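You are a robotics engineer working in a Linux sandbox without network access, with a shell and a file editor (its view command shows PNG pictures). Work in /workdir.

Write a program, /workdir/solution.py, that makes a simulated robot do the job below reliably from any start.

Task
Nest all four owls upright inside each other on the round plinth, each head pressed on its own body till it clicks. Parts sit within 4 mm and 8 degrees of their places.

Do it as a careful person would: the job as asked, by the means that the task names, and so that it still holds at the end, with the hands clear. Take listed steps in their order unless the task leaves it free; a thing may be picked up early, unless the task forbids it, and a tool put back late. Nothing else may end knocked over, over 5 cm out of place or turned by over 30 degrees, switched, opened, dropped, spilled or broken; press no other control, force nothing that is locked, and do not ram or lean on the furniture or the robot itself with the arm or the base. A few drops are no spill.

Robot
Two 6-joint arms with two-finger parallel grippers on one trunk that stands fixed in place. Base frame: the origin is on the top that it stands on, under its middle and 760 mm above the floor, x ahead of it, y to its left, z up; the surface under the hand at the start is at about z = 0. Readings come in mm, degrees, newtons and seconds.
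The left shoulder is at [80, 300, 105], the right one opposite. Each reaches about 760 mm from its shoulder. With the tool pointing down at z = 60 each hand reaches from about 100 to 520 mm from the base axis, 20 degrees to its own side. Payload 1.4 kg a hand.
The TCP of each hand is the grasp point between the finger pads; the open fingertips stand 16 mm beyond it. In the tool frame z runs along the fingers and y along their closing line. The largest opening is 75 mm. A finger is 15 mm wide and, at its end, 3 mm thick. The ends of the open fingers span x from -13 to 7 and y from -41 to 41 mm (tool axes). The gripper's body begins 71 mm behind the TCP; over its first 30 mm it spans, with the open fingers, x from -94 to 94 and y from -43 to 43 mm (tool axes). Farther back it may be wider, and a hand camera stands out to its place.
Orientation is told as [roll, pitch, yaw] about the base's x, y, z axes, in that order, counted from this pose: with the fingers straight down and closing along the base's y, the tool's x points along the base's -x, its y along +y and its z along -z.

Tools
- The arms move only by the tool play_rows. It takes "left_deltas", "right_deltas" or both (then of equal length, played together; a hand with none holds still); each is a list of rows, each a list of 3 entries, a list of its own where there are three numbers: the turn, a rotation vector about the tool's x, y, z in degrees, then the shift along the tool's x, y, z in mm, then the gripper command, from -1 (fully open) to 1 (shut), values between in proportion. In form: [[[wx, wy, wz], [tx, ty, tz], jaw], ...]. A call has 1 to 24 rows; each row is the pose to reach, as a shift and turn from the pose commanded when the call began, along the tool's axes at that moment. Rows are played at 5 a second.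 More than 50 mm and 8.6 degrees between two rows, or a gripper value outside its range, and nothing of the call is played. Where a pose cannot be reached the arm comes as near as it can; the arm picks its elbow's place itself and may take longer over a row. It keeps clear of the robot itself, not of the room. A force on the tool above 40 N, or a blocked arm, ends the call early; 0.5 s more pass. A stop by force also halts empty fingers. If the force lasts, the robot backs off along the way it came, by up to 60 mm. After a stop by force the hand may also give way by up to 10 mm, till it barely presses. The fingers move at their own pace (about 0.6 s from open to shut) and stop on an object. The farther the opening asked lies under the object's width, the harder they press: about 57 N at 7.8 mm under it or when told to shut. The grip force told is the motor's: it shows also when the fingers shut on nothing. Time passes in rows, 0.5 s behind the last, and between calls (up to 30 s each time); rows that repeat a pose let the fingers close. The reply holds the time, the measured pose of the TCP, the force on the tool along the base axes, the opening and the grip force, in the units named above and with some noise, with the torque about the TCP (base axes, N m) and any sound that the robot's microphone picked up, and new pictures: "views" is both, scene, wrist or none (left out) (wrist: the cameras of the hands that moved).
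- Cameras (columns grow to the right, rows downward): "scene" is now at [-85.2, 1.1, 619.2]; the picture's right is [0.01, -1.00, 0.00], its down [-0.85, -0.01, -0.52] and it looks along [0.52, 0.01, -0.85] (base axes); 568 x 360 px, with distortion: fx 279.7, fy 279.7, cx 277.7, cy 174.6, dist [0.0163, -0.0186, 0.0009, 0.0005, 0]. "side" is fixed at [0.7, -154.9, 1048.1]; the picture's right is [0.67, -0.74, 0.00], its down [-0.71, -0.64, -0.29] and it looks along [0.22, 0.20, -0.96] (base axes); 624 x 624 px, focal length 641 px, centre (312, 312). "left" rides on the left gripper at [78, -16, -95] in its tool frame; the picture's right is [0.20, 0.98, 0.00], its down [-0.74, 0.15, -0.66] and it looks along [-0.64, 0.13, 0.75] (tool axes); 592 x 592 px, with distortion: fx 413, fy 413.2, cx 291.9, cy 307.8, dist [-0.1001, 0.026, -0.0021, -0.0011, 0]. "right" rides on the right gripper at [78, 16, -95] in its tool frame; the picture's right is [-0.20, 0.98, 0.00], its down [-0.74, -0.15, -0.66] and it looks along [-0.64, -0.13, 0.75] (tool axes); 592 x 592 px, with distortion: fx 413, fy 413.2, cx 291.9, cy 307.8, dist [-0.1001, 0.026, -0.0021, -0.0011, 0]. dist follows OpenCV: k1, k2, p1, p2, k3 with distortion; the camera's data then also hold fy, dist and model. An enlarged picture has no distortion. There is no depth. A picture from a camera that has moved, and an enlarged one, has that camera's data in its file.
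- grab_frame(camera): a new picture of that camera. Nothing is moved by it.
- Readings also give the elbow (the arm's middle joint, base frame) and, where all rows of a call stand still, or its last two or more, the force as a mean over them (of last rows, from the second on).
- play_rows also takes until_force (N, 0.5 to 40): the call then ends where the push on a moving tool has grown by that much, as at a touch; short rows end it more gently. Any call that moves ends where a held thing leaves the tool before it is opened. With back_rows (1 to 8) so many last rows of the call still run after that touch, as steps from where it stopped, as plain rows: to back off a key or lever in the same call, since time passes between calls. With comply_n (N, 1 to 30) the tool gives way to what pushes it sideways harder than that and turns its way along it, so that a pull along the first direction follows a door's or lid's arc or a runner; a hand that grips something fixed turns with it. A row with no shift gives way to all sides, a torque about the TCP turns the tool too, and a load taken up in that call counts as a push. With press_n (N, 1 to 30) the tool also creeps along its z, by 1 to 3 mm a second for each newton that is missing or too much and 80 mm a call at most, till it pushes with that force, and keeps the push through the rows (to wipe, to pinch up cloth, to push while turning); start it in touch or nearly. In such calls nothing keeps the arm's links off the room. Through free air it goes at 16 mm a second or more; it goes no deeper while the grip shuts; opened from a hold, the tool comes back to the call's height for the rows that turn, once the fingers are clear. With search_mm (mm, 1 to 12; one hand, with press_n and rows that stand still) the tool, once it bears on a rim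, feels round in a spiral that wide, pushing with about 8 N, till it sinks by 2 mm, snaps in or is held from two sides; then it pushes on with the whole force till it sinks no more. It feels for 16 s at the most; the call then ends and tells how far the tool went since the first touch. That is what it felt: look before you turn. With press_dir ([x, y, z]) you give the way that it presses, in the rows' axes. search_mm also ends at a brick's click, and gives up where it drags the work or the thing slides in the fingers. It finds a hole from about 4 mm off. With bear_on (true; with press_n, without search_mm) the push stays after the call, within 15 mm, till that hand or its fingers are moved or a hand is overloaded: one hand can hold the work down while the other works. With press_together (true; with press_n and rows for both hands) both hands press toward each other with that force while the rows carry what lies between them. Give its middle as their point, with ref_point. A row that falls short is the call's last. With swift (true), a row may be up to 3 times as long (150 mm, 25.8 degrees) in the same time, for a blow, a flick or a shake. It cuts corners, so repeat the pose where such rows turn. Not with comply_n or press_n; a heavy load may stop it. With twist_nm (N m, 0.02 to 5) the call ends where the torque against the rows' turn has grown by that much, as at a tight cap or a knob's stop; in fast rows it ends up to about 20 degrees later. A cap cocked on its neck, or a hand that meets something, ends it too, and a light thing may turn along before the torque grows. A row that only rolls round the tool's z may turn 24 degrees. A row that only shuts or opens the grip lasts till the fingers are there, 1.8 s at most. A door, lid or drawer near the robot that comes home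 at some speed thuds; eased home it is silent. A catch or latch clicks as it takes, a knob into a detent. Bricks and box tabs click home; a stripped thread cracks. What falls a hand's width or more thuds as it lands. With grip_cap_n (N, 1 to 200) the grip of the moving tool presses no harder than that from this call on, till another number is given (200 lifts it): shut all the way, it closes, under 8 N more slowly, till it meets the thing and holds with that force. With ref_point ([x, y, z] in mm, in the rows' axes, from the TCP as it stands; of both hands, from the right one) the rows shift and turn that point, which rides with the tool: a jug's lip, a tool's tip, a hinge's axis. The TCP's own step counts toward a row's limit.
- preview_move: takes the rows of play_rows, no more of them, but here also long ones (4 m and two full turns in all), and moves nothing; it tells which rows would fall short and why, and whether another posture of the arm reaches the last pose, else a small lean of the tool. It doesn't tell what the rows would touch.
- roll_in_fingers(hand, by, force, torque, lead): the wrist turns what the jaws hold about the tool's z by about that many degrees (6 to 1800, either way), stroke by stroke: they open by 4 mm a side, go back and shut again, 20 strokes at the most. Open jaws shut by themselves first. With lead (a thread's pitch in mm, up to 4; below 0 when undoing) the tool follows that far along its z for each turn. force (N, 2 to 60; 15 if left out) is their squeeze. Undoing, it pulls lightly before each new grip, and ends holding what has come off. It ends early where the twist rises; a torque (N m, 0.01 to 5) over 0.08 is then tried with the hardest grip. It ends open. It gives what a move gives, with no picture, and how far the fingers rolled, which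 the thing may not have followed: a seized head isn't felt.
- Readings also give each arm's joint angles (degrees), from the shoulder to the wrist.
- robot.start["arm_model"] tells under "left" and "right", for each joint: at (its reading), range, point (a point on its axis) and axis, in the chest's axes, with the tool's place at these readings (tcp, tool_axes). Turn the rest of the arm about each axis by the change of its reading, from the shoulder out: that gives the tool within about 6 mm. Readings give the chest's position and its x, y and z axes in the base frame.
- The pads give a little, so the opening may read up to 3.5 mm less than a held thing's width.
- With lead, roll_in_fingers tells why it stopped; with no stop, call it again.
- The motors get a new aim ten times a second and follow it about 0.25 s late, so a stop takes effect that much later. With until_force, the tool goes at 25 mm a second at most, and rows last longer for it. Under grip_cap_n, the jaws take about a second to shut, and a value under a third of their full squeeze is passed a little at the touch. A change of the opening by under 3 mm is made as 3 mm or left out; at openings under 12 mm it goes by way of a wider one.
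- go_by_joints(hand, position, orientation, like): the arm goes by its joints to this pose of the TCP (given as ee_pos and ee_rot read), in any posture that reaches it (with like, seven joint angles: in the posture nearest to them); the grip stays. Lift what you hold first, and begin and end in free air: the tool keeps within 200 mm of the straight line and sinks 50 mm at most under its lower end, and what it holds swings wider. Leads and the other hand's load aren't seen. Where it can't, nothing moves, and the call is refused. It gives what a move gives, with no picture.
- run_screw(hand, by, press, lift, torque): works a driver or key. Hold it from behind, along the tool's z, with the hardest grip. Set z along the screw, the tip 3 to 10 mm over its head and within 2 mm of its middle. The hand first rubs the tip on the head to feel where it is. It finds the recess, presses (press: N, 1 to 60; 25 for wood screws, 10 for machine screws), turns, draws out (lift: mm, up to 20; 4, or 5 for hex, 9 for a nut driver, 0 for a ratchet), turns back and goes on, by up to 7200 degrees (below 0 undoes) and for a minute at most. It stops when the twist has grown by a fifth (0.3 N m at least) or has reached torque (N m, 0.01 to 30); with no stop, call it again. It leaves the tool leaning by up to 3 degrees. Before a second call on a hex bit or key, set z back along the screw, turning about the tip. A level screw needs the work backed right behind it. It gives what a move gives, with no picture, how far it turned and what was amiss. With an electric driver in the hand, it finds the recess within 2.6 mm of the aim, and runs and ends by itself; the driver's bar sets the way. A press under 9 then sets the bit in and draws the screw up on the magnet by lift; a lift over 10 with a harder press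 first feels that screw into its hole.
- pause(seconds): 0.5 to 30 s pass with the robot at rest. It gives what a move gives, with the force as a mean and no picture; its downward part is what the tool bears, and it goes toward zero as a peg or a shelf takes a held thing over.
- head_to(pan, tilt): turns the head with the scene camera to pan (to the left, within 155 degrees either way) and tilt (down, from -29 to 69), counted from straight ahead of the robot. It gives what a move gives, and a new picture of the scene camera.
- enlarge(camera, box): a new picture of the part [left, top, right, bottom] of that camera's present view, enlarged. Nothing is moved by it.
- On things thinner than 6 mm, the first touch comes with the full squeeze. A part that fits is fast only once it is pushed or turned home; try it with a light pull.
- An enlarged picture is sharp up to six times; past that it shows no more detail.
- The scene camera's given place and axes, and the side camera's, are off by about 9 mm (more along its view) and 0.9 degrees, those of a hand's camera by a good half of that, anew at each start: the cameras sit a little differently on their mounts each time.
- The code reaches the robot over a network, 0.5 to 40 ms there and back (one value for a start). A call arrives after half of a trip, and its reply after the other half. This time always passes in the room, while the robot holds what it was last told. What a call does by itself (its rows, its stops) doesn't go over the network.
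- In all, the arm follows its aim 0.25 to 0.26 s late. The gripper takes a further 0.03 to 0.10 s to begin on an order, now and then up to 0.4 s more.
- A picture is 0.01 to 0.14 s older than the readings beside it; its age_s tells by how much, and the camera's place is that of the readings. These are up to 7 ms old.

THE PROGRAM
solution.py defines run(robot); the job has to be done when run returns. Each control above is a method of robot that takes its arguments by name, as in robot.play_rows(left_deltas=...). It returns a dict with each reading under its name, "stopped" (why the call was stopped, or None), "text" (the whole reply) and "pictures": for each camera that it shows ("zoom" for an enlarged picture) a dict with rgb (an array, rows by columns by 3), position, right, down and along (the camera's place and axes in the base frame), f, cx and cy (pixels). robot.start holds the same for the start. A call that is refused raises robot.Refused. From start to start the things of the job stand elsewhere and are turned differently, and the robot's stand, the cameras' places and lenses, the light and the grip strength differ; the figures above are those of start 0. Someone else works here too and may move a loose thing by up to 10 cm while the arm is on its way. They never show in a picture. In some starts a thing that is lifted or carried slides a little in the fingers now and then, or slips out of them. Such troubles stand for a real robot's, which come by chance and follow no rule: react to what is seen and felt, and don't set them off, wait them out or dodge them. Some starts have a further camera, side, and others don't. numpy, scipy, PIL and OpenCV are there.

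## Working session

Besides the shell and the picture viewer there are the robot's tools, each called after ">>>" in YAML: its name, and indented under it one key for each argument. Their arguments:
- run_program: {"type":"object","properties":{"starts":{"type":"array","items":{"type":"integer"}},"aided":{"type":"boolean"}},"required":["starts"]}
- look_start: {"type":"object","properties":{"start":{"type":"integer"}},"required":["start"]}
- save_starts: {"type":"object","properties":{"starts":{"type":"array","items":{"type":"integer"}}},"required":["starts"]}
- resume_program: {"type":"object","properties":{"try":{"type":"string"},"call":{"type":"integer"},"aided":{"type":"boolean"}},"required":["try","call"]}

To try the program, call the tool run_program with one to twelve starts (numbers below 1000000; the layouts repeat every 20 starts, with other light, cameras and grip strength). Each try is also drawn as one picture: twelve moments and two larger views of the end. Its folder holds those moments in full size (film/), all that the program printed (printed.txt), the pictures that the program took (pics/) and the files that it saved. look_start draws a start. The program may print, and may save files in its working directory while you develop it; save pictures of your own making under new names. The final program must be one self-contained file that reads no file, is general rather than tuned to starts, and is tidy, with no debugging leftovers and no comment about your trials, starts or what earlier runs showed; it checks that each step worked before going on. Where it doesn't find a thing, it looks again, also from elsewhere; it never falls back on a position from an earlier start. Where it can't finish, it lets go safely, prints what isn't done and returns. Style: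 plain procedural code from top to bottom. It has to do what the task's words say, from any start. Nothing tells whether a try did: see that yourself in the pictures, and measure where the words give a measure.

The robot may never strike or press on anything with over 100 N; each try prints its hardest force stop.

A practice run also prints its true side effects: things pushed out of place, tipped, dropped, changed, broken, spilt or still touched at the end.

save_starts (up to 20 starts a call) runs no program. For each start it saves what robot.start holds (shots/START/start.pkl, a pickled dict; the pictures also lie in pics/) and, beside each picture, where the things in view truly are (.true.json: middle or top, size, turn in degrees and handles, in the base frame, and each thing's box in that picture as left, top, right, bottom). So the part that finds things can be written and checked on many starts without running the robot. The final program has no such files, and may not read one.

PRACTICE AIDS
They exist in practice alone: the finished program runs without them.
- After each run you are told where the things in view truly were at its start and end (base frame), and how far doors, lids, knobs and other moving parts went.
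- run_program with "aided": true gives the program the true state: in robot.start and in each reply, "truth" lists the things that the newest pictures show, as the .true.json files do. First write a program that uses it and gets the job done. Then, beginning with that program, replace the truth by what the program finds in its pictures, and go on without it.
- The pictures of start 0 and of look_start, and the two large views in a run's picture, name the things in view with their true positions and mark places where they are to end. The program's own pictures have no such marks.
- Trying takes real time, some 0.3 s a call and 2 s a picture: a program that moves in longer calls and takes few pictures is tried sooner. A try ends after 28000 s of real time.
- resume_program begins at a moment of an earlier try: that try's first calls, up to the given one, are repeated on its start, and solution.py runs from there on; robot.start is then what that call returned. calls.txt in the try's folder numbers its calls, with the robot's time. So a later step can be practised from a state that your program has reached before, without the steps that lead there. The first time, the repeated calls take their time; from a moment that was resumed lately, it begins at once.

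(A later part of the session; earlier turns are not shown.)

View /tmp/w/m.png

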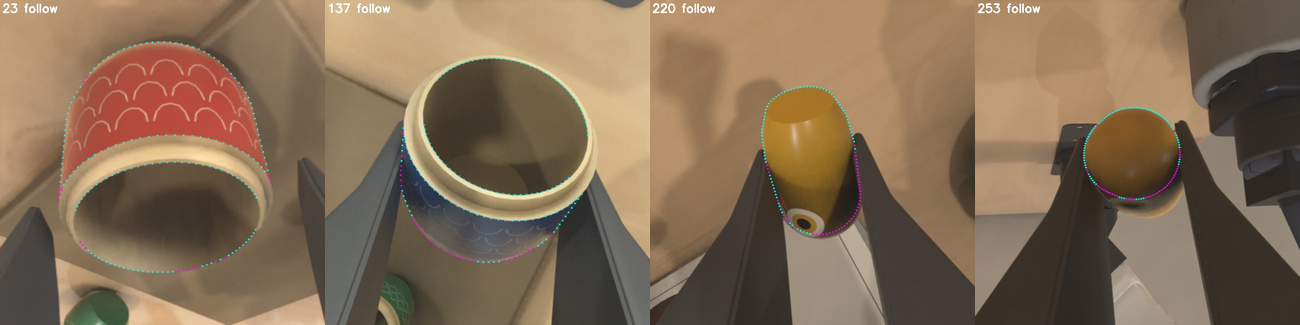

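```bash
cd /workdir/dev; wc -l p*.py lib.py; cat build.sh; cat p1_see.py
```

```text
  454 p1_see.py
  178 p2_arm.py
  176 p3_look.py
  252 p4_plan.py
  466 p5_job.py
   55 p9_debug.py
   39 lib.py
 1620 total
#!/bin/bash
cd /workdir/dev
if [ "$1" = final ]; then cat p1_see.py p2_arm.py p3_look.py p4_plan.py p5_job.py | grep -v '#D$' > ../solution.py
else cat p1_see.py p2_arm.py p3_look.py p4_plan.py p5_job.py p9_debug.py $1 > ../solution.py; fi
python -c "import ast;ast.parse(open('/workdir/solution.py').read())"
"""Nest the four owls on the plinth: bodies from the outside in, the baby, then heads from the inside out.

Lengths are in mm and angles in degrees. A part is a solid of revolution; where it lies is
told by its centre and its axis, which points from its foot to its top.
"""
from types import SimpleNamespace

import cv2
import numpy as np
from scipy.ndimage import maximum_filter1d, uniform_filter1d
from scipy.spatial.transform import Rotation

UP = np.array([0.0, 0.0, 1.0])
ROUND = np.linspace(0, 2 * np.pi, 96, endpoint=False)


class Trouble(Exception):
    """A step did not work out."""


class NestLost(Trouble):
    """The plinth and what stands on it don't show where they were."""


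# ---------------------------------------------------------------- geometry

def unit(vector):
    return np.asarray(vector, float) / max(np.linalg.norm(vector), 1e-12)


def turn(vector):
    """Rotation matrix of a rotation vector in radians."""
    return Rotation.from_rotvec(vector).as_matrix()


def turn_of(matrix):
    return Rotation.from_matrix(matrix).as_rotvec()


def angle(a, b):
    return np.degrees(np.arctan2(np.linalg.norm(np.cross(a, b)), np.dot(a, b)))


def swing(a, b):
    """The shortest rotation from direction a to direction b."""
    return turn(unit(np.cross(a, b)) * np.radians(angle(a, b)))


def square_to(vector, axis):
    return vector - np.dot(vector, axis) * axis


def across(axis):
    first = unit(np.cross(axis, [1.0, 0, 0] if abs(axis[0]) < 0.8 else [0, 1.0, 0]))
    return first, np.cross(axis, first)


def spokes_of(axis):
    first, second = across(axis)
    return np.outer(np.cos(ROUND), first) + np.outer(np.sin(ROUND), second)


def axes_near(axis, spread):
    """Directions about 15 degrees apart, up to spread degrees from axis."""
    first, second = across(axis)
    found = [axis]
    for tilt in np.radians(np.arange(15, spread + 1, 15)):
        for way in np.linspace(0, 2 * np.pi, max(1, round(24 * np.sin(tilt))), endpoint=False):
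            found.append(axis * np.cos(tilt) + (first * np.cos(way) + second * np.sin(way)) * np.sin(tilt))
    return found


# ---------------------------------------------------------------- the parts

HIDDEN, PAINTED, MOUTH, CREASE = range(4)

# Weights of the two colour ratios, and the range over which a pixel comes to count as that paint.
PAINT = {'red': (1.0, -0.3, 0.17, 0.36), 'blue': (-0.6, -0.8, 0.28, 0.45), 'green': (-1.0, 0.55, 0.1, 0.28),
         'yellow': (-0.5, 1.0, 0.13, 0.33), 'brown': (1.0, -0.62, 0.04, 0.1)}


def make_part(name, colour, radius, height, seat, grip=None, steepest=None):
    """seat: height of its foot over the table once nested. grip: where it is pinched, from its foot.
    steepest: how far the tool may lean when it nests the part, for the hand's camera still to see the nest.

    The profile lists (radius, height) of the painted outside. A ring is a further edge: its kind,
    radius and height, and how its outside and its top must face a camera for it to show.
    """
    foot = [(0.73 * radius, 0), (0.92 * radius, 6), (radius, 14)]
    dome = [(radius * np.cos(a), height - 0.9 * radius * (1 - np.sin(a)))
            for a in np.radians([0, 12, 24, 36, 48, 60, 72, 82, 89])]
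    kind, rim, rings = name.split()[-1], None, []
    if kind == 'body':
        profile, rim = foot + [(radius, height - 4)], 3
        rings = [(PAINTED, radius, height - 4, (0.08, 1), 0.02), (MOUTH, radius - 4.15, height, (0.1, 1), 0.15),
                 (CREASE, radius - 4.1, height, (-1, -0.3), 0.15)]
    elif kind == 'head':
        profile, rim = [(radius, 0)] + dome, 0
        rings = [(PAINTED, radius, 0, (0.08, 1), -0.02), (MOUTH, radius - 2, 0, (-1, 1), -0.15)]
    elif kind == 'plinth':
        profile = [(radius, 0), (radius, 6.3), (radius - 0.6, 8), (33, height)]
        rings = [(CREASE, 33, height, (-1, 1), 0.1), (CREASE, 27.1, height, (-1, 1), 0.1),
                 (CREASE, 22.8, 13, (-1, -0.2), 0.1), (CREASE, 35, 13, (0, 1), 0.1)]
    else:
        profile = foot + dome
    return SimpleNamespace(name=name, kind=kind, colour=colour, radius=radius, height=height, seat=seat,
                           grip=grip, steepest=steepest, profile=np.array(profile, float), rim=rim, rings=rings)


PLINTH = make_part('plinth', 'brown', 48, 18, 0)
ORDER = [make_part('large body', 'red', 29, 48, 13, 34, 44),
         make_part('medium body', 'blue', 23.5, 40, 17, 29, 44),
         make_part('small body', 'green', 18, 32, 21, 22, 54),
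         make_part('baby', 'yellow', 12.5, 44, 25, 28, 54),
         make_part('small head', 'green', 18, 34, 49, 15, 34),
         make_part('medium head', 'blue', 23.5, 44, 53, 18, 34),
         make_part('large head', 'red', 29, 54, 57, 21, 26)]
LARGE_BODY, LARGE_HEAD = ORDER[0], ORDER[-1]
LARGE_OWL = make_part('large owl', 'red', 29, 98, 13)


def posed(part, centre, axis, match=0.0):
    return SimpleNamespace(part=part, centre=np.array(centre, float), axis=unit(axis), match=match)


def point_of(thing, level):
    """The point on the thing's axis that lies level mm over its foot."""
    return thing.centre + thing.axis * (level - thing.part.height / 2)


def moved(thing, position, axes):
    """A thing given in the tool's axes, in the base frame."""
    return posed(thing.part, position + axes @ thing.centre, axes @ thing.axis, thing.match)


def relative(thing, position, axes):
    return posed(thing.part, axes.T @ (thing.centre - position), axes.T @ thing.axis, thing.match)


def nested(part, base):
    """Where a part belongs, given where the plinth or a nested part is."""
    return posed(part, point_of(base, part.seat + part.height / 2 - base.part.seat), base.axis, base.match)


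def surface_of(thing):
    profile = thing.part.profile
    rings = profile[:, 0, None, None] * spokes_of(thing.axis) + profile[:, 1, None, None] * thing.axis
    return point_of(thing, 0) + rings.reshape(-1, 3)


# ---------------------------------------------------------------- pictures

def chroma(rgb, table):
    """Log brightness and two log colour ratios, counted from the colour of the table."""
    red, green, blue = np.moveaxis(np.log(rgb + 6), -1, 0)
    return np.stack([green, red - green - table[0], green - blue - table[1]], -1).astype(np.float32)


def table_colour(picture):
    light, first, second = np.moveaxis(chroma(cv2.blur(picture['rgb'].astype(np.float32), (3, 3)), (0, 0)), 2, 0)
    wood = (first > 0.02) & (first < 0.3) & (second > 0.16) & (second < 0.45) & (light > 4.3)
    return (np.median(first[wood]), np.median(second[wood])) if wood.sum() > 2000 else (0.17, 0.28)


def make_view(picture, table):
    """A picture without distortion, with its camera.

    'free' marks the pixels that nothing is known to hide; what lies in 'bodies' shows through their mouths only.
    """
    rgb = np.ascontiguousarray(picture['rgb'])
    focal = np.array([picture['f'], picture.get('fy', picture['f'])], float)
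    middle = np.array([picture['cx'], picture['cy']], float) - 0.5
    if picture.get('dist') is not None:
        matrix = np.array([[focal[0], 0, middle[0]], [0, focal[1], middle[1]], [0, 0, 1]])
        rgb = cv2.undistort(rgb, matrix, np.array(picture['dist'], float))
    rgb = cv2.GaussianBlur(rgb.astype(np.float32), (0, 0), 0.8)
    left, _, right = np.linalg.svd(np.array([picture['right'], picture['down'], picture['along']], float))
    return SimpleNamespace(rgb=rgb, image=chroma(rgb, table), table=table, focal=focal, middle=middle,
                           position=np.array(picture['position'], float), axes=left @ right,
                           free=np.ones(rgb.shape[:2], np.uint8), bodies=[])


def paint_share(image, colour):
    first, second, low, high = PAINT[colour]
    share = np.clip((first * image[..., 1] + second * image[..., 2] - low) / (high - low), 0, 1)
    if colour == 'yellow':
        share *= np.clip((image[..., 1] + 0.2) / 0.1, 0, 1)
    if colour == 'brown':
        share *= np.clip((0.36 - image[..., 1] + 0.3 * image[..., 2]) / 0.1, 0, 1)
    return share


def project(view, points):
    local = (points - view.position) @ view.axes.T
    return local[..., :2] / np.maximum(local[..., 2:], 1.0) * view.focal + view.middle


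def ray(view, pixel):
    return unit(np.append((pixel - view.middle) / view.focal, 1.0) @ view.axes)


def scale_at(view, point):
    """Pixels per mm."""
    return view.focal[0] / max((point - view.position) @ view.axes[2], 30)


def sample(image, pixels):
    pixels = pixels.astype(np.float32)
    return cv2.remap(image, pixels[..., 0], pixels[..., 1], cv2.INTER_LINEAR, borderMode=cv2.BORDER_REPLICATE)


def in_sight(view, pixels):
    height, width = view.free.shape
    inside = (pixels > 4).all(-1) & (pixels < [width - 5, height - 5]).all(-1)
    index = np.where(inside[..., None], pixels, 0).astype(int)
    return inside & (view.free[index[..., 1], index[..., 0]] > 0)


def unhidden(view, points):
    shows = in_sight(view, project(view, points))
    for body in view.bodies:
        rim, sight = point_of(body, body.part.height), view.position - points
        depth = (rim - points) @ body.axis
        crossing = points + sight * (depth / np.maximum(sight @ body.axis, 1e-6))[:, None]
        shows &= (depth < 0) | (np.linalg.norm(crossing - rim, axis=1) < body.part.radius - 5.3)
    return shows


def polygon(view, points):
    return cv2.convexHull(project(view, points).astype(np.float32))[:, 0]


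def behind(view, *solids):
    """The view with what these convex solids hide taken out."""
    free = view.free.copy()
    for points in solids:
        corners = np.round(polygon(view, points)).astype(np.int32)
        cv2.fillConvexPoly(free, corners, 0)
        cv2.polylines(free, [corners], True, 0, 5)
    return SimpleNamespace(**{**vars(view), 'free': free})


# ---------------------------------------------------------------- fitting a shape to a picture

def outline(view, solid, count):
    """Evenly spaced points on a solid's outline, their outward normals, and the corners they lie between."""
    flat = project(view, solid)
    order = cv2.convexHull(flat.astype(np.float32), returnPoints=False)[:, 0]
    order = np.append(order, order[0])
    steps = np.diff(flat[order], axis=0)
    lengths = np.linalg.norm(steps, axis=1) + 1e-9
    run = np.append(0, np.cumsum(lengths))
    at = (np.arange(count) + 0.5) / count * run[-1]
    k = np.searchsorted(run, at) - 1
    share = ((at - run[k]) / lengths[k])[:, None]
    normals = np.stack([steps[k, 1], -steps[k, 0]], 1) / lengths[k, None]
    normals *= np.sign(np.sum(normals * (flat[order[k]] - flat[order].mean(0)), 1))[:, None]
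    points = solid[order[k]] * (1 - share) + solid[order[k + 1]] * share
    return points, normals, np.stack([order[k], order[k + 1]], 1)


def ring_normals(view, ring):
    flat = project(view, ring)
    along = np.roll(flat, -1, 0) - np.roll(flat, 1, 0)
    normals = np.stack([along[:, 1], -along[:, 0]], 1) / (np.linalg.norm(along, axis=1)[:, None] + 1e-9)
    return normals * np.sign(np.sum(normals * (flat - flat.mean(0)), 1))[:, None]


def mouth_shows(view, thing):
    if thing.part.rim is None:
        return False
    rim = point_of(thing, thing.part.profile[thing.part.rim, 1])
    return (view.position - rim) @ (rim - thing.centre) > 0


def edges_of(view, thing):
    """Points on the edges that should show, their normals in the picture, and their kinds."""
    points, normals, corners = outline(view, surface_of(thing), 120)
    kinds = np.full(len(points), PAINTED)
    if mouth_shows(view, thing):
        kinds[(corners // len(ROUND) == thing.part.rim).all(1)] = HIDDEN
    found = [(points, normals, kinds)]
    spokes = spokes_of(thing.axis)
    for kind, radius, level, (least, most), upward in thing.part.rings:
        ring = point_of(thing, level) + radius * spokes
        sight = view.position - ring
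        sight /= np.linalg.norm(sight, axis=1)[:, None]
        facing = np.sum(sight * spokes, 1)
        shows = (facing > least) & (facing < most) & (sight @ thing.axis * np.sign(upward) > abs(upward))
        found.append((ring, ring_normals(view, ring) * (-1 if kind == PAINTED else 1), np.where(shows, kind, HIDDEN)))
    points, normals, kinds = (np.concatenate(column) for column in zip(*found))
    return points[kinds != HIDDEN], normals[kinds != HIDDEN], kinds[kinds != HIDDEN]


def seek_edges(view, colour, points, normals, kinds, reach, scale):
    """How many mm along each normal the picture's edge lies, within reach, and how clear it is."""
    pixels = project(view, points)
    pace = max(1.0, reach * scale / 16)
    narrow, deep = int(np.clip(round(scale / pace), 2, 8)), max(round(4 * scale / pace), 4)
    half = int(np.ceil(reach * scale / pace)) + 1
    steps = np.arange(-half - deep, half + narrow + 6) * pace
    grid = pixels[:, None] + steps[None, :, None] * normals[:, None]
    sideways = np.stack([-normals[:, 1], normals[:, 0]], 1)[:, None]
    colours = sum(sample(view.rgb, grid + shift * sideways) for shift in (-3, -1.5, 0, 1.5, 3)) / 5
    lines = chroma(colours, view.table)
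    slope = np.gradient(lines, axis=1)
    slope -= uniform_filter1d(slope, 11, axis=1)
    sharp = np.sqrt(slope ** 2 @ [1, 3, 3])
    paint = paint_share(lines, colour)
    inside = np.roll(maximum_filter1d(paint, deep, axis=1), deep // 2 + 1, 1)
    outside = np.roll(uniform_filter1d(paint, narrow, axis=1), -narrow // 2 - 2, 1)
    score = np.select([kinds[:, None] == PAINTED, kinds[:, None] == MOUTH],
                      [np.sqrt(sharp) * (0.25 + 0.75 * inside) * (1 - 0.9 * outside),
                       np.sqrt(np.maximum(slope[..., 0] * (1 - outside), 0))], np.sqrt(sharp))
    steep = np.linalg.norm(np.gradient(colours, axis=1), axis=2)
    score *= (steep >= np.roll(steep, 1, 1)) & (steep >= np.roll(steep, -1, 1)) & (np.abs(steps) <= half * pace)
    best = np.maximum(np.argmax(score / (1 + 0.5 * (steps / (reach * scale)) ** 2), 1), 1)
    rows = np.arange(len(best))
    before, peak, after = (steep[rows, best + k] for k in (-1, 0, 1))
    between = np.clip(0.5 * (before - after) / np.minimum(before - 2 * peak + after, -1e-9), -0.5, 0.5)
    clear = np.clip((score[rows, best] - 0.06) / 0.08, 0, 1) * unhidden(view, points)
    return (steps[best] + pace * between) / scale, clear


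def edge_gradient(view, points, normals, scale):
    """How far each edge moves along its normal when its point moves in space."""
    local = (points - view.position) @ view.axes.T
    flat = normals * view.focal
    gradient = np.column_stack([flat, -np.sum(flat * local[:, :2], 1) / local[:, 2]])
    return gradient / local[:, 2:] @ view.axes / scale


def robust_step(gradients, misses, weights, widths, damping):
    step = np.zeros(gradients.shape[1])
    for width in widths:
        weighted = gradients.T * (weights / (1 + ((misses - gradients @ step) / width) ** 2) ** 2)
        step = np.linalg.solve(weighted @ gradients + damping * np.eye(len(step)), weighted @ misses)
    return step


def fit(view, thing, reaches=(5, 5, 3, 3, 2, 2, 1.2, 1.2, 1, 1), freedom=5):
    """Move the thing till its edges lie on the picture's. 'match' is the share of them that do.

    With a freedom of 2 it only slides sideways, with 3 also along its axis, with 5 it tilts too.
    """
    for reach in reaches:
        scale = scale_at(view, thing.centre)
        if not 40 < (thing.centre - view.position) @ view.axes[2] < 2000:
            return posed(thing.part, thing.centre, thing.axis)
        points, normals, kinds = edges_of(view, thing)
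        misses, clear = seek_edges(view, thing.part.colour, points, normals, kinds, reach, scale)
        shifts = edge_gradient(view, points, normals, scale)
        slides = np.array([*across(thing.axis), thing.axis])
        tilts = slides[:2] / 25
        gradients = np.column_stack([shifts @ slides.T, np.cross(points - thing.centre, shifts) @ tilts.T])
        gradients[:, freedom:] = 0
        widths = np.maximum(reach / np.array([2, 4, 8, 8]), 0.4 / scale)
        step = robust_step(gradients, misses, clear, widths, 0.003 * reach ** 2)
        agree = clear * (np.abs(misses - gradients @ step) < max(0.3, 0.9 / scale))
        match = agree.sum() / max(unhidden(view, points).sum(), (0.4 if freedom == 5 else 0.2) * len(points))
        thing = posed(thing.part, thing.centre + step[:3] @ slides, turn(step[3:] @ tilts) @ thing.axis, match)
    return thing


def guesses(view, thing, slack, spread):
    """Rough poses near the thing's, by how well its painted area covers the picture's paint; best first."""
    part, scale, pixel = thing.part, scale_at(view, thing.centre), project(view, thing.centre)
    size = int(part.height / 2 + 0.75 * part.radius + 12)
    steps = np.arange(-size - slack, size + slack + 1)
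    grid = pixel + np.stack(np.meshgrid(steps, steps), -1) * scale
    free = in_sight(view, grid).astype(np.float32)
    paint = sample(cv2.GaussianBlur(paint_share(view.image, part.colour), (0, 0), 0.4 * scale), grid)
    if part.kind != 'body':
        faces = np.zeros_like(paint)
        for contour in cv2.findContours(np.uint8(paint > 0.5), cv2.RETR_EXTERNAL, cv2.CHAIN_APPROX_SIMPLE)[0]:
            cv2.fillConvexPoly(faces, cv2.convexHull(contour), 0.7)
        paint = np.maximum(paint, faces)
    paint *= free
    found = []
    for axis in axes_near(thing.axis, spread):
        trial = posed(part, thing.centre, axis)
        surface, area = surface_of(trial), np.zeros((2 * size + 1, 2 * size + 1), np.float32)
        cv2.fillConvexPoly(area, np.int32((polygon(view, surface) - pixel) / scale + size + 0.5), 1)
        around = cv2.dilate(area, np.ones((11, 11)))
        if mouth_shows(view, trial):
            rim = surface.reshape(-1, len(ROUND), 3)[part.rim]
            cv2.fillConvexPoly(area, np.int32((polygon(view, rim) - pixel) / scale + size + 0.5), 0)
        expected = np.maximum(cv2.matchTemplate(free, area, cv2.TM_CCORR), 0.6 * area.sum())
        stray = cv2.matchTemplate(paint, around - area, cv2.TM_CCORR)
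        _, cover, _, at = cv2.minMaxLoc(cv2.matchTemplate(paint, area, cv2.TM_CCORR) / (expected + stray + 100))
        sight = ray(view, pixel + (np.array(at) - slack) * scale)
        centre = view.position + sight * view.focal[0] / scale / (sight @ view.axes[2])
        found.append(posed(part, centre, swing(thing.centre - view.position, sight) @ axis, cover))
    return sorted(found, key=lambda guess: -guess.match)


def locate(view, thing, slack, spread=0):
    """The best fit within slack mm and spread degrees of where the thing is thought to be."""
    starts = []
    for guess in guesses(view, thing, slack, spread):
        if len(starts) < (3 if spread < 60 else 8) and all(angle(guess.axis, other.axis) > 20 for other in starts):
            starts.append(guess)
            if guess.match < 0.25:
                break
    rough = sorted((fit(view, guess, (8, 5, 5, 3, 2)) for guess in starts), key=lambda seen: -seen.match)
    return max((fit(view, seen) for seen in rough[:3]), key=lambda seen: seen.match)


def search(view, thing, slack, spread=0):
    """Like locate, but also nearer to the camera and farther off, till the fit is good."""
    best = posed(thing.part, thing.centre, thing.axis)
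    for depth in (0, -12, 12, -24, 24, -36, 36):
        if abs(depth) <= slack and best.match < 0.7:
            guess = posed(thing.part, thing.centre + depth * unit(thing.centre - view.position), thing.axis)
            best = max(best, locate(view, guess, slack, spread), key=lambda seen: seen.match)
    return best


def finger_corners(opening, side):
    """The last 28 mm of a finger in the tool's axes; the first four corners are its tip."""
    corners = []
    for z, back, gap, thick_front, thick_back in ((16, -4.95, -0.09, 2.66, 2.66), (-12, -29.3, 0.62, 6.96, 6.0)):
        for x, thick in ((7, thick_front), (back, thick_back)):
            corners += [[x, side * (opening / 2 + gap), z], [x, side * (opening / 2 + gap + thick), z]]
    return np.array(corners, float)


def camera_shift(view, position, axes, opening):
    """How far a hand's camera truly sits from its given place, in the tool's axes, by where the fingers show."""
    contrast = view.image[..., 0] + 2 * view.image[..., 2]
    scale = scale_at(view, position)
    shift = None
    for _ in range(5):
        fingers = [position + finger_corners(opening, side) @ axes.T - (0 if shift is None else shift)
                   for side in (-1, 1)]
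        points, normals, corners = (np.concatenate(column) for column in zip(*(outline(view, f, 70) for f in fingers)))
        points, normals = points[(corners < 4).any(1)], normals[(corners < 4).any(1)]
        if shift is None:
            steps = np.arange(-22.5, 23, 1.5)
            shifts = np.stack(np.meshgrid(steps, steps, steps), -1).reshape(-1, 3)
            pixels = project(view, points[None] - shifts[:, None])
            rise = sample(contrast, pixels + normals * scale) - sample(contrast, pixels - normals * scale)
            shift = shifts[np.argmax(np.clip(rise, -0.5, 0.5).mean(1))]
            continue
        steps = np.arange(-1.5 * scale, 1.5 * scale, 0.5)
        lines = sample(contrast, project(view, points)[:, None] + steps[None, :, None] * normals[:, None])
        rise = np.maximum(np.gradient(lines, axis=1), 0) ** 4 + 1e-12
        misses = (rise * steps).sum(1) / rise.sum(1) / scale
        gradients = edge_gradient(view, points, normals, scale)
        step = robust_step(gradients, misses, 1.0, (1, 0.5, 0.3, 0.3), 1e-3)
        shift = shift - step
    return axes.T @ shift, np.mean(np.abs(misses - gradients @ step) < 0.3)
```

```bash
cd /workdir/dev; cat p2_arm.py p3_look.py
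```

```text
# ---------------------------------------------------------------- the arms

SIDE = {'left': 1.0, 'right': -1.0}
POINTING_DOWN = np.diag([-1.0, 1.0, -1.0])
ARM_BASE = np.array([60.0, -300.0, 105.0])
UPPER_ARM, FOREARM, FOREARM_BEND = 264.0, 252.2, np.radians(13.76)
LOWEST = np.array([-120, -88, 2, -88, 2, -118])
HIGHEST = np.array([150, 118, 175, 88, 178, 118])
STICKS = np.array([0.2, 0.55, 0.45, 0.28, 0.22, 0.28])      # degrees of lead at which a joint begins to move
STIFFNESS = np.array([80, 80, 80, 10, 10, 10]) * 1000.0     # N mm per radian


def joint_angles(hand, position, axes):
    """The six joint angles for a pose of the tool, or None. The left arm is the mirror image of the right."""
    mirror = np.array([1.0, -SIDE[hand], 1.0])
    x, z = axes[:, 0] * mirror, axes[:, 2] * mirror
    wrist = position * mirror - 44.0 * x - 166.3 * z - ARM_BASE
    q1 = np.arctan2(wrist[1], wrist[0])
    out, normal = np.array([np.cos(q1), np.sin(q1), 0]), np.array([-np.sin(q1), np.cos(q1), 0])
    link = unit(square_to(z, normal))
    far, high = (wrist - 74.0 * link) @ out - 20.0, (wrist - 74.0 * link)[2]
    cosine = (far ** 2 + high ** 2 - UPPER_ARM ** 2 - FOREARM ** 2) / (2 * UPPER_ARM * FOREARM)
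    if abs(cosine) > 1:
        return None
    bend = np.arccos(cosine)
    q2 = np.arctan2(far, high) - np.arctan2(FOREARM * np.sin(bend), UPPER_ARM + FOREARM * np.cos(bend))
    q3 = bend + FOREARM_BEND
    q4 = np.pi - np.arctan2(link @ out, -link[2]) - q2 - q3
    back = np.cross(normal, link)
    q6 = np.arctan2(x @ np.cross(z, back), x @ back)
    return np.degrees([q1, q2, q3, q4, np.pi / 2 - np.arcsin(np.clip(z @ normal, -1, 1)), q6])


def tool_pose(hand, angles):
    q1, q2, q3, q4, q5, q6 = np.radians(angles)
    link = turn([0, 0, q1]) @ turn([0, q2 + q3 + q4 - np.pi, 0])
    axes = link @ turn([np.pi / 2 - q5, 0, 0]) @ turn([0, 0, -q6]) @ POINTING_DOWN
    fore = q2 + q3 - FOREARM_BEND
    wrist = turn([0, 0, q1]) @ [20 + UPPER_ARM * np.sin(q2) + FOREARM * np.sin(fore), 0,
                                UPPER_ARM * np.cos(q2) + FOREARM * np.cos(fore)]
    position = ARM_BASE + wrist - 74.0 * link[:, 2] + axes @ [44.0, 0, 166.3]
    mirror = np.array([1.0, -SIDE[hand], 1.0])
    return position * mirror, axes * np.outer(mirror, mirror)


def leeway(angles):
    """Degrees left to the nearest joint limit."""
    return -999 if angles is None else min((angles - LOWEST).min(), (HIGHEST - angles).min())


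def reach_for(hand, position, axes):
    angles = joint_angles(hand, position, axes)
    if leeway(angles) < 0:
        raise Trouble('a pose is out of reach')
    return angles


def jacobian(hand, angles, point):
    """How a point that rides with the tool moves, in mm for a degree of each joint."""
    def place(at):
        position, axes = tool_pose(hand, at)
        return position + axes @ point
    return np.array([place(angles + step) - place(angles - step) for step in np.eye(6) * 0.5]).T


def pose(cell, hand):
    axes = Rotation.from_euler('xyz', cell.read[hand + '_ee_rot'], degrees=True).as_matrix() @ POINTING_DOWN
    return np.array(cell.read[hand + '_ee_pos'], float), axes


def joints(cell, hand):
    """The joint angles as read, refined by the tool's pose, which is told more finely."""
    told = np.delete(np.array(cell.read[hand + '_joint angles'], float), 2)
    fine = joint_angles(hand, *pose(cell, hand))
    return fine if fine is not None and np.abs(fine - told).max() < 1 else told


def opening(cell, hand):
    return cell.read[hand + '_opening']


def rows_for(cell, hand, path):
    position, axes = tool_pose(hand, cell.aim[hand])
    jaw = float(np.clip(1 - cell.width[hand] / 37.5, -1, 1))
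    return [[np.degrees(turn_of(axes.T @ turned)).tolist(), (axes.T @ (place - position)).tolist(), jaw]
            for place, turned in (tool_pose(hand, angles) for angles in path)]


def play(cell, hand, path, **options):
    """Play joint angles as rows. cell.aim keeps the angles last commanded."""
    for first in range(0, len(path), 24):
        piece = path[first:first + 24]
        cell.read = cell.robot.play_rows(**{hand + '_deltas': rows_for(cell, hand, piece)}, **options)
        cell.aim[hand] = piece[-1]
        cell.clicked |= any(sound in str(cell.read.get('heard')) for sound in ('snap', 'click'))
        if cell.read['stopped'] or 'out of reach' in cell.read['text']:
            cell.aim[hand] = joints(cell, hand)
            raise Trouble('the %s arm stopped: %s' % (hand, cell.read['stopped'] or 'out of reach'))


def row_count(start, end, pace):
    turned = np.degrees(np.linalg.norm(turn_of(start[1].T @ end[1])))
    return int(max(1, np.ceil(np.linalg.norm(end[0] - start[0]) / pace), np.ceil(turned / 8)))


def joint_path(hand, first, last, pace=40):
    count = row_count(tool_pose(hand, first), tool_pose(hand, last), pace)
    while True:
        path = [first + (last - first) * k / count for k in range(count + 1)]
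        poses = [tool_pose(hand, angles) for angles in path]
        if all(row_count(a, b, pace) == 1 for a, b in zip(poses, poses[1:])):
            return path[1:]
        count += 1


def go_joints(cell, hand, angles, pace=40):
    play(cell, hand, joint_path(hand, cell.aim[hand], angles, pace))


def go_straight(cell, hand, position, axes, pace=20):
    start = tool_pose(hand, cell.aim[hand])
    count, spin = row_count(start, (position, axes), pace), turn_of(start[1].T @ axes)
    play(cell, hand, [reach_for(hand, start[0] + (position - start[0]) * k / count, start[1] @ turn(spin * k / count))
                      for k in range(1, count + 1)])


def set_fingers(cell, hand, width, **options):
    cell.width[hand] = width
    play(cell, hand, [cell.aim[hand]], **options)


def settle(cell, hand, position, axes, within):
    """Go to a pose, then lead each joint by what its friction holds back. Returns the miss in mm."""
    go_straight(cell, hand, position, axes)
    goal = cell.aim[hand]
    for _ in range(3):
        miss = goal - joints(cell, hand)
        if np.linalg.norm(position - pose(cell, hand)[0]) < within or np.abs(miss).max() > 4:
            break
        go_joints(cell, hand, np.clip(cell.aim[hand] + miss, goal - 1.5, goal + 1.5))
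    return np.linalg.norm(position - pose(cell, hand)[0])


def steer(cell, hand, point, target, within, tries=10):
    """Bring a point of the tool onto a target with the shoulder and two wrist joints; the others stay stuck."""
    used = [1, 3, 4]
    lead, before = np.array([0.55, 0.33, 0.28]), None
    for _ in range(tries):
        position, axes = pose(cell, hand)
        miss, now = target - position - axes @ point, joints(cell, hand)
        levers = jacobian(hand, now, point)[:, used]
        if np.linalg.norm(miss[:2]) < within and abs(miss[2]) < 1.8:
            break
        if abs(miss[2]) < 1.8:
            wanted = np.append(0, np.linalg.solve(levers[:2, 1:], miss[:2]))
        else:
            wanted = np.linalg.solve(levers, miss)
        way = np.sign(wanted) * (np.abs(wanted) * np.linalg.norm(levers, axis=0) > 0.7 * within)
        if not way.any() or np.abs(wanted).max() > 15:
            break
        if before is not None:
            stuck = (way != 0) & (way == before[0]) & (np.abs(wanted) > 0.6 * np.abs(before[1]))
            lead = np.where(stuck, np.minimum(lead + 0.12, 1.2), np.where(way * before[0] < 0, 0.8 * lead, lead))
        aim = now + 0.4 * np.clip(cell.aim[hand] - now, -0.7, 0.7)
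        aim[used] = np.where(way != 0, now[used] + wanted + way * lead, aim[used])
        go_joints(cell, hand, aim, pace=8)
        before = way, wanted
    position, axes = pose(cell, hand)
    return target - position - axes @ point


def lower_by_shoulder(cell, hand, point, depth):
    """Lower a point of the tool by one joint alone, so that the friction of the others cannot throw it aside."""
    now = joints(cell, hand)
    now[1] += depth / -jacobian(hand, now, point)[2, 1] + np.sign(depth) * STICKS[1]
    go_joints(cell, hand, now, pace=6)


# ---------------------------------------------------------------- looking

GOOD_MATCH, FAIR_MATCH = 0.6, 0.42


def begin(robot):
    """The state of the job, with each hand's camera measured against its fingers."""
    cell = SimpleNamespace(robot=robot, read=robot.start, aim={}, width={}, cameras={}, head_error=np.zeros(3),
                           plinth=None, nest_lost=True, obstacles=[], in_nest=[], play={}, parked=set(),
                           holding=None, clicked=False, tried=[])
    for hand in SIDE:
        cell.aim[hand], cell.width[hand] = joints(cell, hand), 75
        cell.cameras[hand] = mounted_camera(cell, hand, robot.start['pictures'][hand])
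    return cell


def mounted_camera(cell, hand, picture):
    position, axes = pose(cell, hand)
    camera = make_view(picture, table_colour(picture))
    shift, quality = camera_shift(camera, position, axes, opening(cell, hand))
    camera.position, camera.axes = axes.T @ (camera.position - position) + shift, camera.axes @ axes
    trace('camera', hand, shift, quality)  #D
    return camera


def look(cell, name, points=None, margin=0):
    """A camera's whole view, or an enlarged one of what lies within margin mm of the points."""
    camera = SimpleNamespace(**vars(cell.cameras[name]))
    if name in SIDE:
        position, axes = pose(cell, name)
        camera.position, camera.axes = position + axes @ camera.position, camera.axes @ axes.T
    if points is None:
        picture = cell.robot.grab_frame(camera=name)['pictures'][name]
    else:
        pixels = project(camera, np.array(points))
        wide = margin * np.array([[scale_at(camera, point)] for point in points])
        size = np.array(camera.free.shape[::-1])
        low = np.clip((pixels - wide).min(0), 0, size - 50)
        high = np.clip((pixels + wide).max(0), low + 50, size)
        picture = cell.robot.enlarge(camera=name, box=[int(edge) for edge in (*low, *high)])['pictures']['zoom']
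    view = make_view(picture, camera.table)
    view.position, view.axes = camera.position, camera.axes
    return view


def correct_head(cell, shift):
    """A hand's camera shows a thing off by shift from the head's: all that the head has shown is off so."""
    cell.head_error = cell.head_error + shift * [1, 1, 0]
    for thing in cell.obstacles + [cell.plinth]:
        thing.centre = thing.centre + shift


def at_level(view, sight, level):
    return view.position + sight * (level - view.position[2]) / min(sight[2], -0.05)


def patches(view, colour):
    """Points at about a part's height behind the patches of a colour that have about a part's size."""
    mask = cv2.morphologyEx(np.uint8(paint_share(view.image, colour) > 0.5), cv2.MORPH_CLOSE, np.ones((5, 5)))
    _, _, boxes, middles = cv2.connectedComponentsWithStats(mask & view.free)
    found = []
    for box, middle in sorted(zip(boxes[1:], middles[1:]), key=lambda patch: -patch[0][4]):
        point = at_level(view, ray(view, middle), 25)
        scale = scale_at(view, point)
        if (box[4] > 70 * scale ** 2 and box[2:4].max() < 150 * scale and 40 < point[0] < 540 and abs(point[1]) < 600
                and all(np.linalg.norm(point - other) > 22 for other in found)):
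            found.append(point)
    return found


def on_paper(view, thing):
    """Whether the thing is only a picture on the leaflet."""
    steps = np.column_stack([np.cos(ROUND), np.sin(ROUND)]) * scale_at(view, thing.centre)
    ring = project(view, thing.centre) + steps[None] * (thing.part.radius + np.array([14, 30]))[:, None, None]
    around = sample(view.image, ring)
    return np.mean((around[..., 2] < -0.08) & (around[..., 0] > 4.9), axis=1).max() > 0.6


def recognise(view, part, point, slack):
    """The part, whichever way it lies, near a point."""
    seen = locate(view, posed(part, point, UP), slack, 0 if part is PLINTH else 30)
    if seen.match < 0.75 and part is not PLINTH:
        seen = max(seen, locate(view, posed(part, point, UP), slack, 180), key=lambda thing: thing.match)
    return seen


def on_table(view, thing):
    """The thing moved along the line of sight till it lies on the table, which tells distance better than size."""
    level = thing.centre[2] - surface_of(thing)[:, 2].min() + (0 if thing.part is PLINTH else 4)
    return posed(thing.part, at_level(view, unit(thing.centre - view.position), level), thing.axis, thing.match)


def nest_solids(cell):
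    return [nested(part, cell.plinth) for part in cell.in_nest]


def off_nest(cell, point):
    return not cell.in_nest or np.linalg.norm((point - cell.plinth.centre)[:2]) > 45


def merit(thing):
    return thing.match - 0.08 * (thing.axis[2] < -0.5)


def identify(cell, view, part, point):
    """The part, if something of its shape and size lies on the table at this point."""
    seen = recognise(view, part, point, 25)
    placed = on_table(view, seen)
    far = np.linalg.norm(seen.centre - view.position) / np.linalg.norm(placed.centre - view.position)
    trace_seen(view, 'spot far %.2f paper %d' % (far, on_paper(view, placed)), seen, quiet=True)  #D
    if seen.match < 0.45 or abs(far - 1) > 0.15 or on_paper(view, placed) or not off_nest(cell, placed.centre):
        return None
    return placed


def clear_of_nest(cell, view):
    return behind(view, *(surface_of(thing) for thing in nest_solids(cell)))


def pick_out(cell, part, name, places):
    """Which of the places holds the part. A body must look more like one than like its owl's head."""
    rival = next((other for other in ORDER if other.colour == part.colour and other.kind == 'head' != part.kind), None)
    found = []
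    for point in places:
        view = clear_of_nest(cell, look(cell, name, [point], 58))
        thing = identify(cell, view, part, point)
        if thing:
            lead = merit(thing) - (merit(recognise(view, rival, point, 25)) if rival else 0)
            trace('   lead', lead)  #D
            if lead > 0.15 and merit(thing) > 0.75:
                return thing
            passed_over = rival and any(np.linalg.norm(thing.centre - other.centre) < 25 for other in cell.obstacles)
            found.append((lead - 0.2 * bool(passed_over), lead, thing))
    _, lead, thing = max(found, key=lambda entry: entry[0], default=(0, 0, None))
    return thing if lead > 0.1 or len(found) > 1 else None


def find_plinth(cell, view, point):
    """The plinth, with whatever stands on it, if it is what lies at this point."""
    if not cell.in_nest:
        return identify(cell, view, PLINTH, point)
    body = search(view, posed(LARGE_BODY, at_level(view, unit(point - view.position), 37), UP), 30)
    body.centre = at_level(view, unit(body.centre - view.position), 37)
    seen = fit(behind(view, surface_of(body)), nested(PLINTH, posed(LARGE_BODY, body.centre, UP)), freedom=2)
    return seen if min(body.match, seen.match) > 0.4 and not on_paper(view, seen) else None


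def survey(cell, part, name):
    """Look over the table with a camera. Notes the plinth and what is in the way, and returns the part."""
    areas = [[[x, middle + y, 20.0] for x in (110, 460) for y in (-190, 190)] for middle in (-330, 0, 330)]
    tiles = [look(cell, name)] if name in SIDE else [look(cell, name, area, 20) for area in areas]
    if cell.nest_lost:
        plinths = [find_plinth(cell, tile, point) for tile in tiles for point in patches(tile, 'brown')[:4]]
        cell.plinth = max(filter(None, plinths), key=lambda thing: thing.match, default=cell.plinth)
        cell.nest_lost = not any(plinths)
    if cell.plinth is None:
        return None
    cell.plinth = posed(PLINTH, [*cell.plinth.centre[:2], PLINTH.height / 2], UP)
    obstacles, places = [], []
    for tile in (clear_of_nest(cell, tile) for tile in tiles):
        for colour in ('red', 'blue', 'green', 'yellow'):
            loose = [other for other in ORDER if other.colour == colour and other not in cell.in_nest]
            for point in (point for point in patches(tile, colour) if loose and off_nest(cell, point)):
                rough = max((locate(tile, posed(other, point, UP), 22) for other in loose), key=lambda seen: seen.match)
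                if rough.match > 0.3:
                    obstacles.append(on_table(tile, rough))
                if colour == part.colour and all(np.linalg.norm(point - other) > 15 for other in places):
                    places.append(point)
    thing = pick_out(cell, part, name, sorted(places, key=lambda point: np.linalg.norm(point - cell.plinth.centre))[:8])
    if thing:
        cell.obstacles = [other for other in obstacles + cell.obstacles * (name in SIDE)
                          if np.linalg.norm(other.centre - thing.centre) > part.radius + 5]
        trace_things([thing, cell.plinth])  #D
    return thing
```

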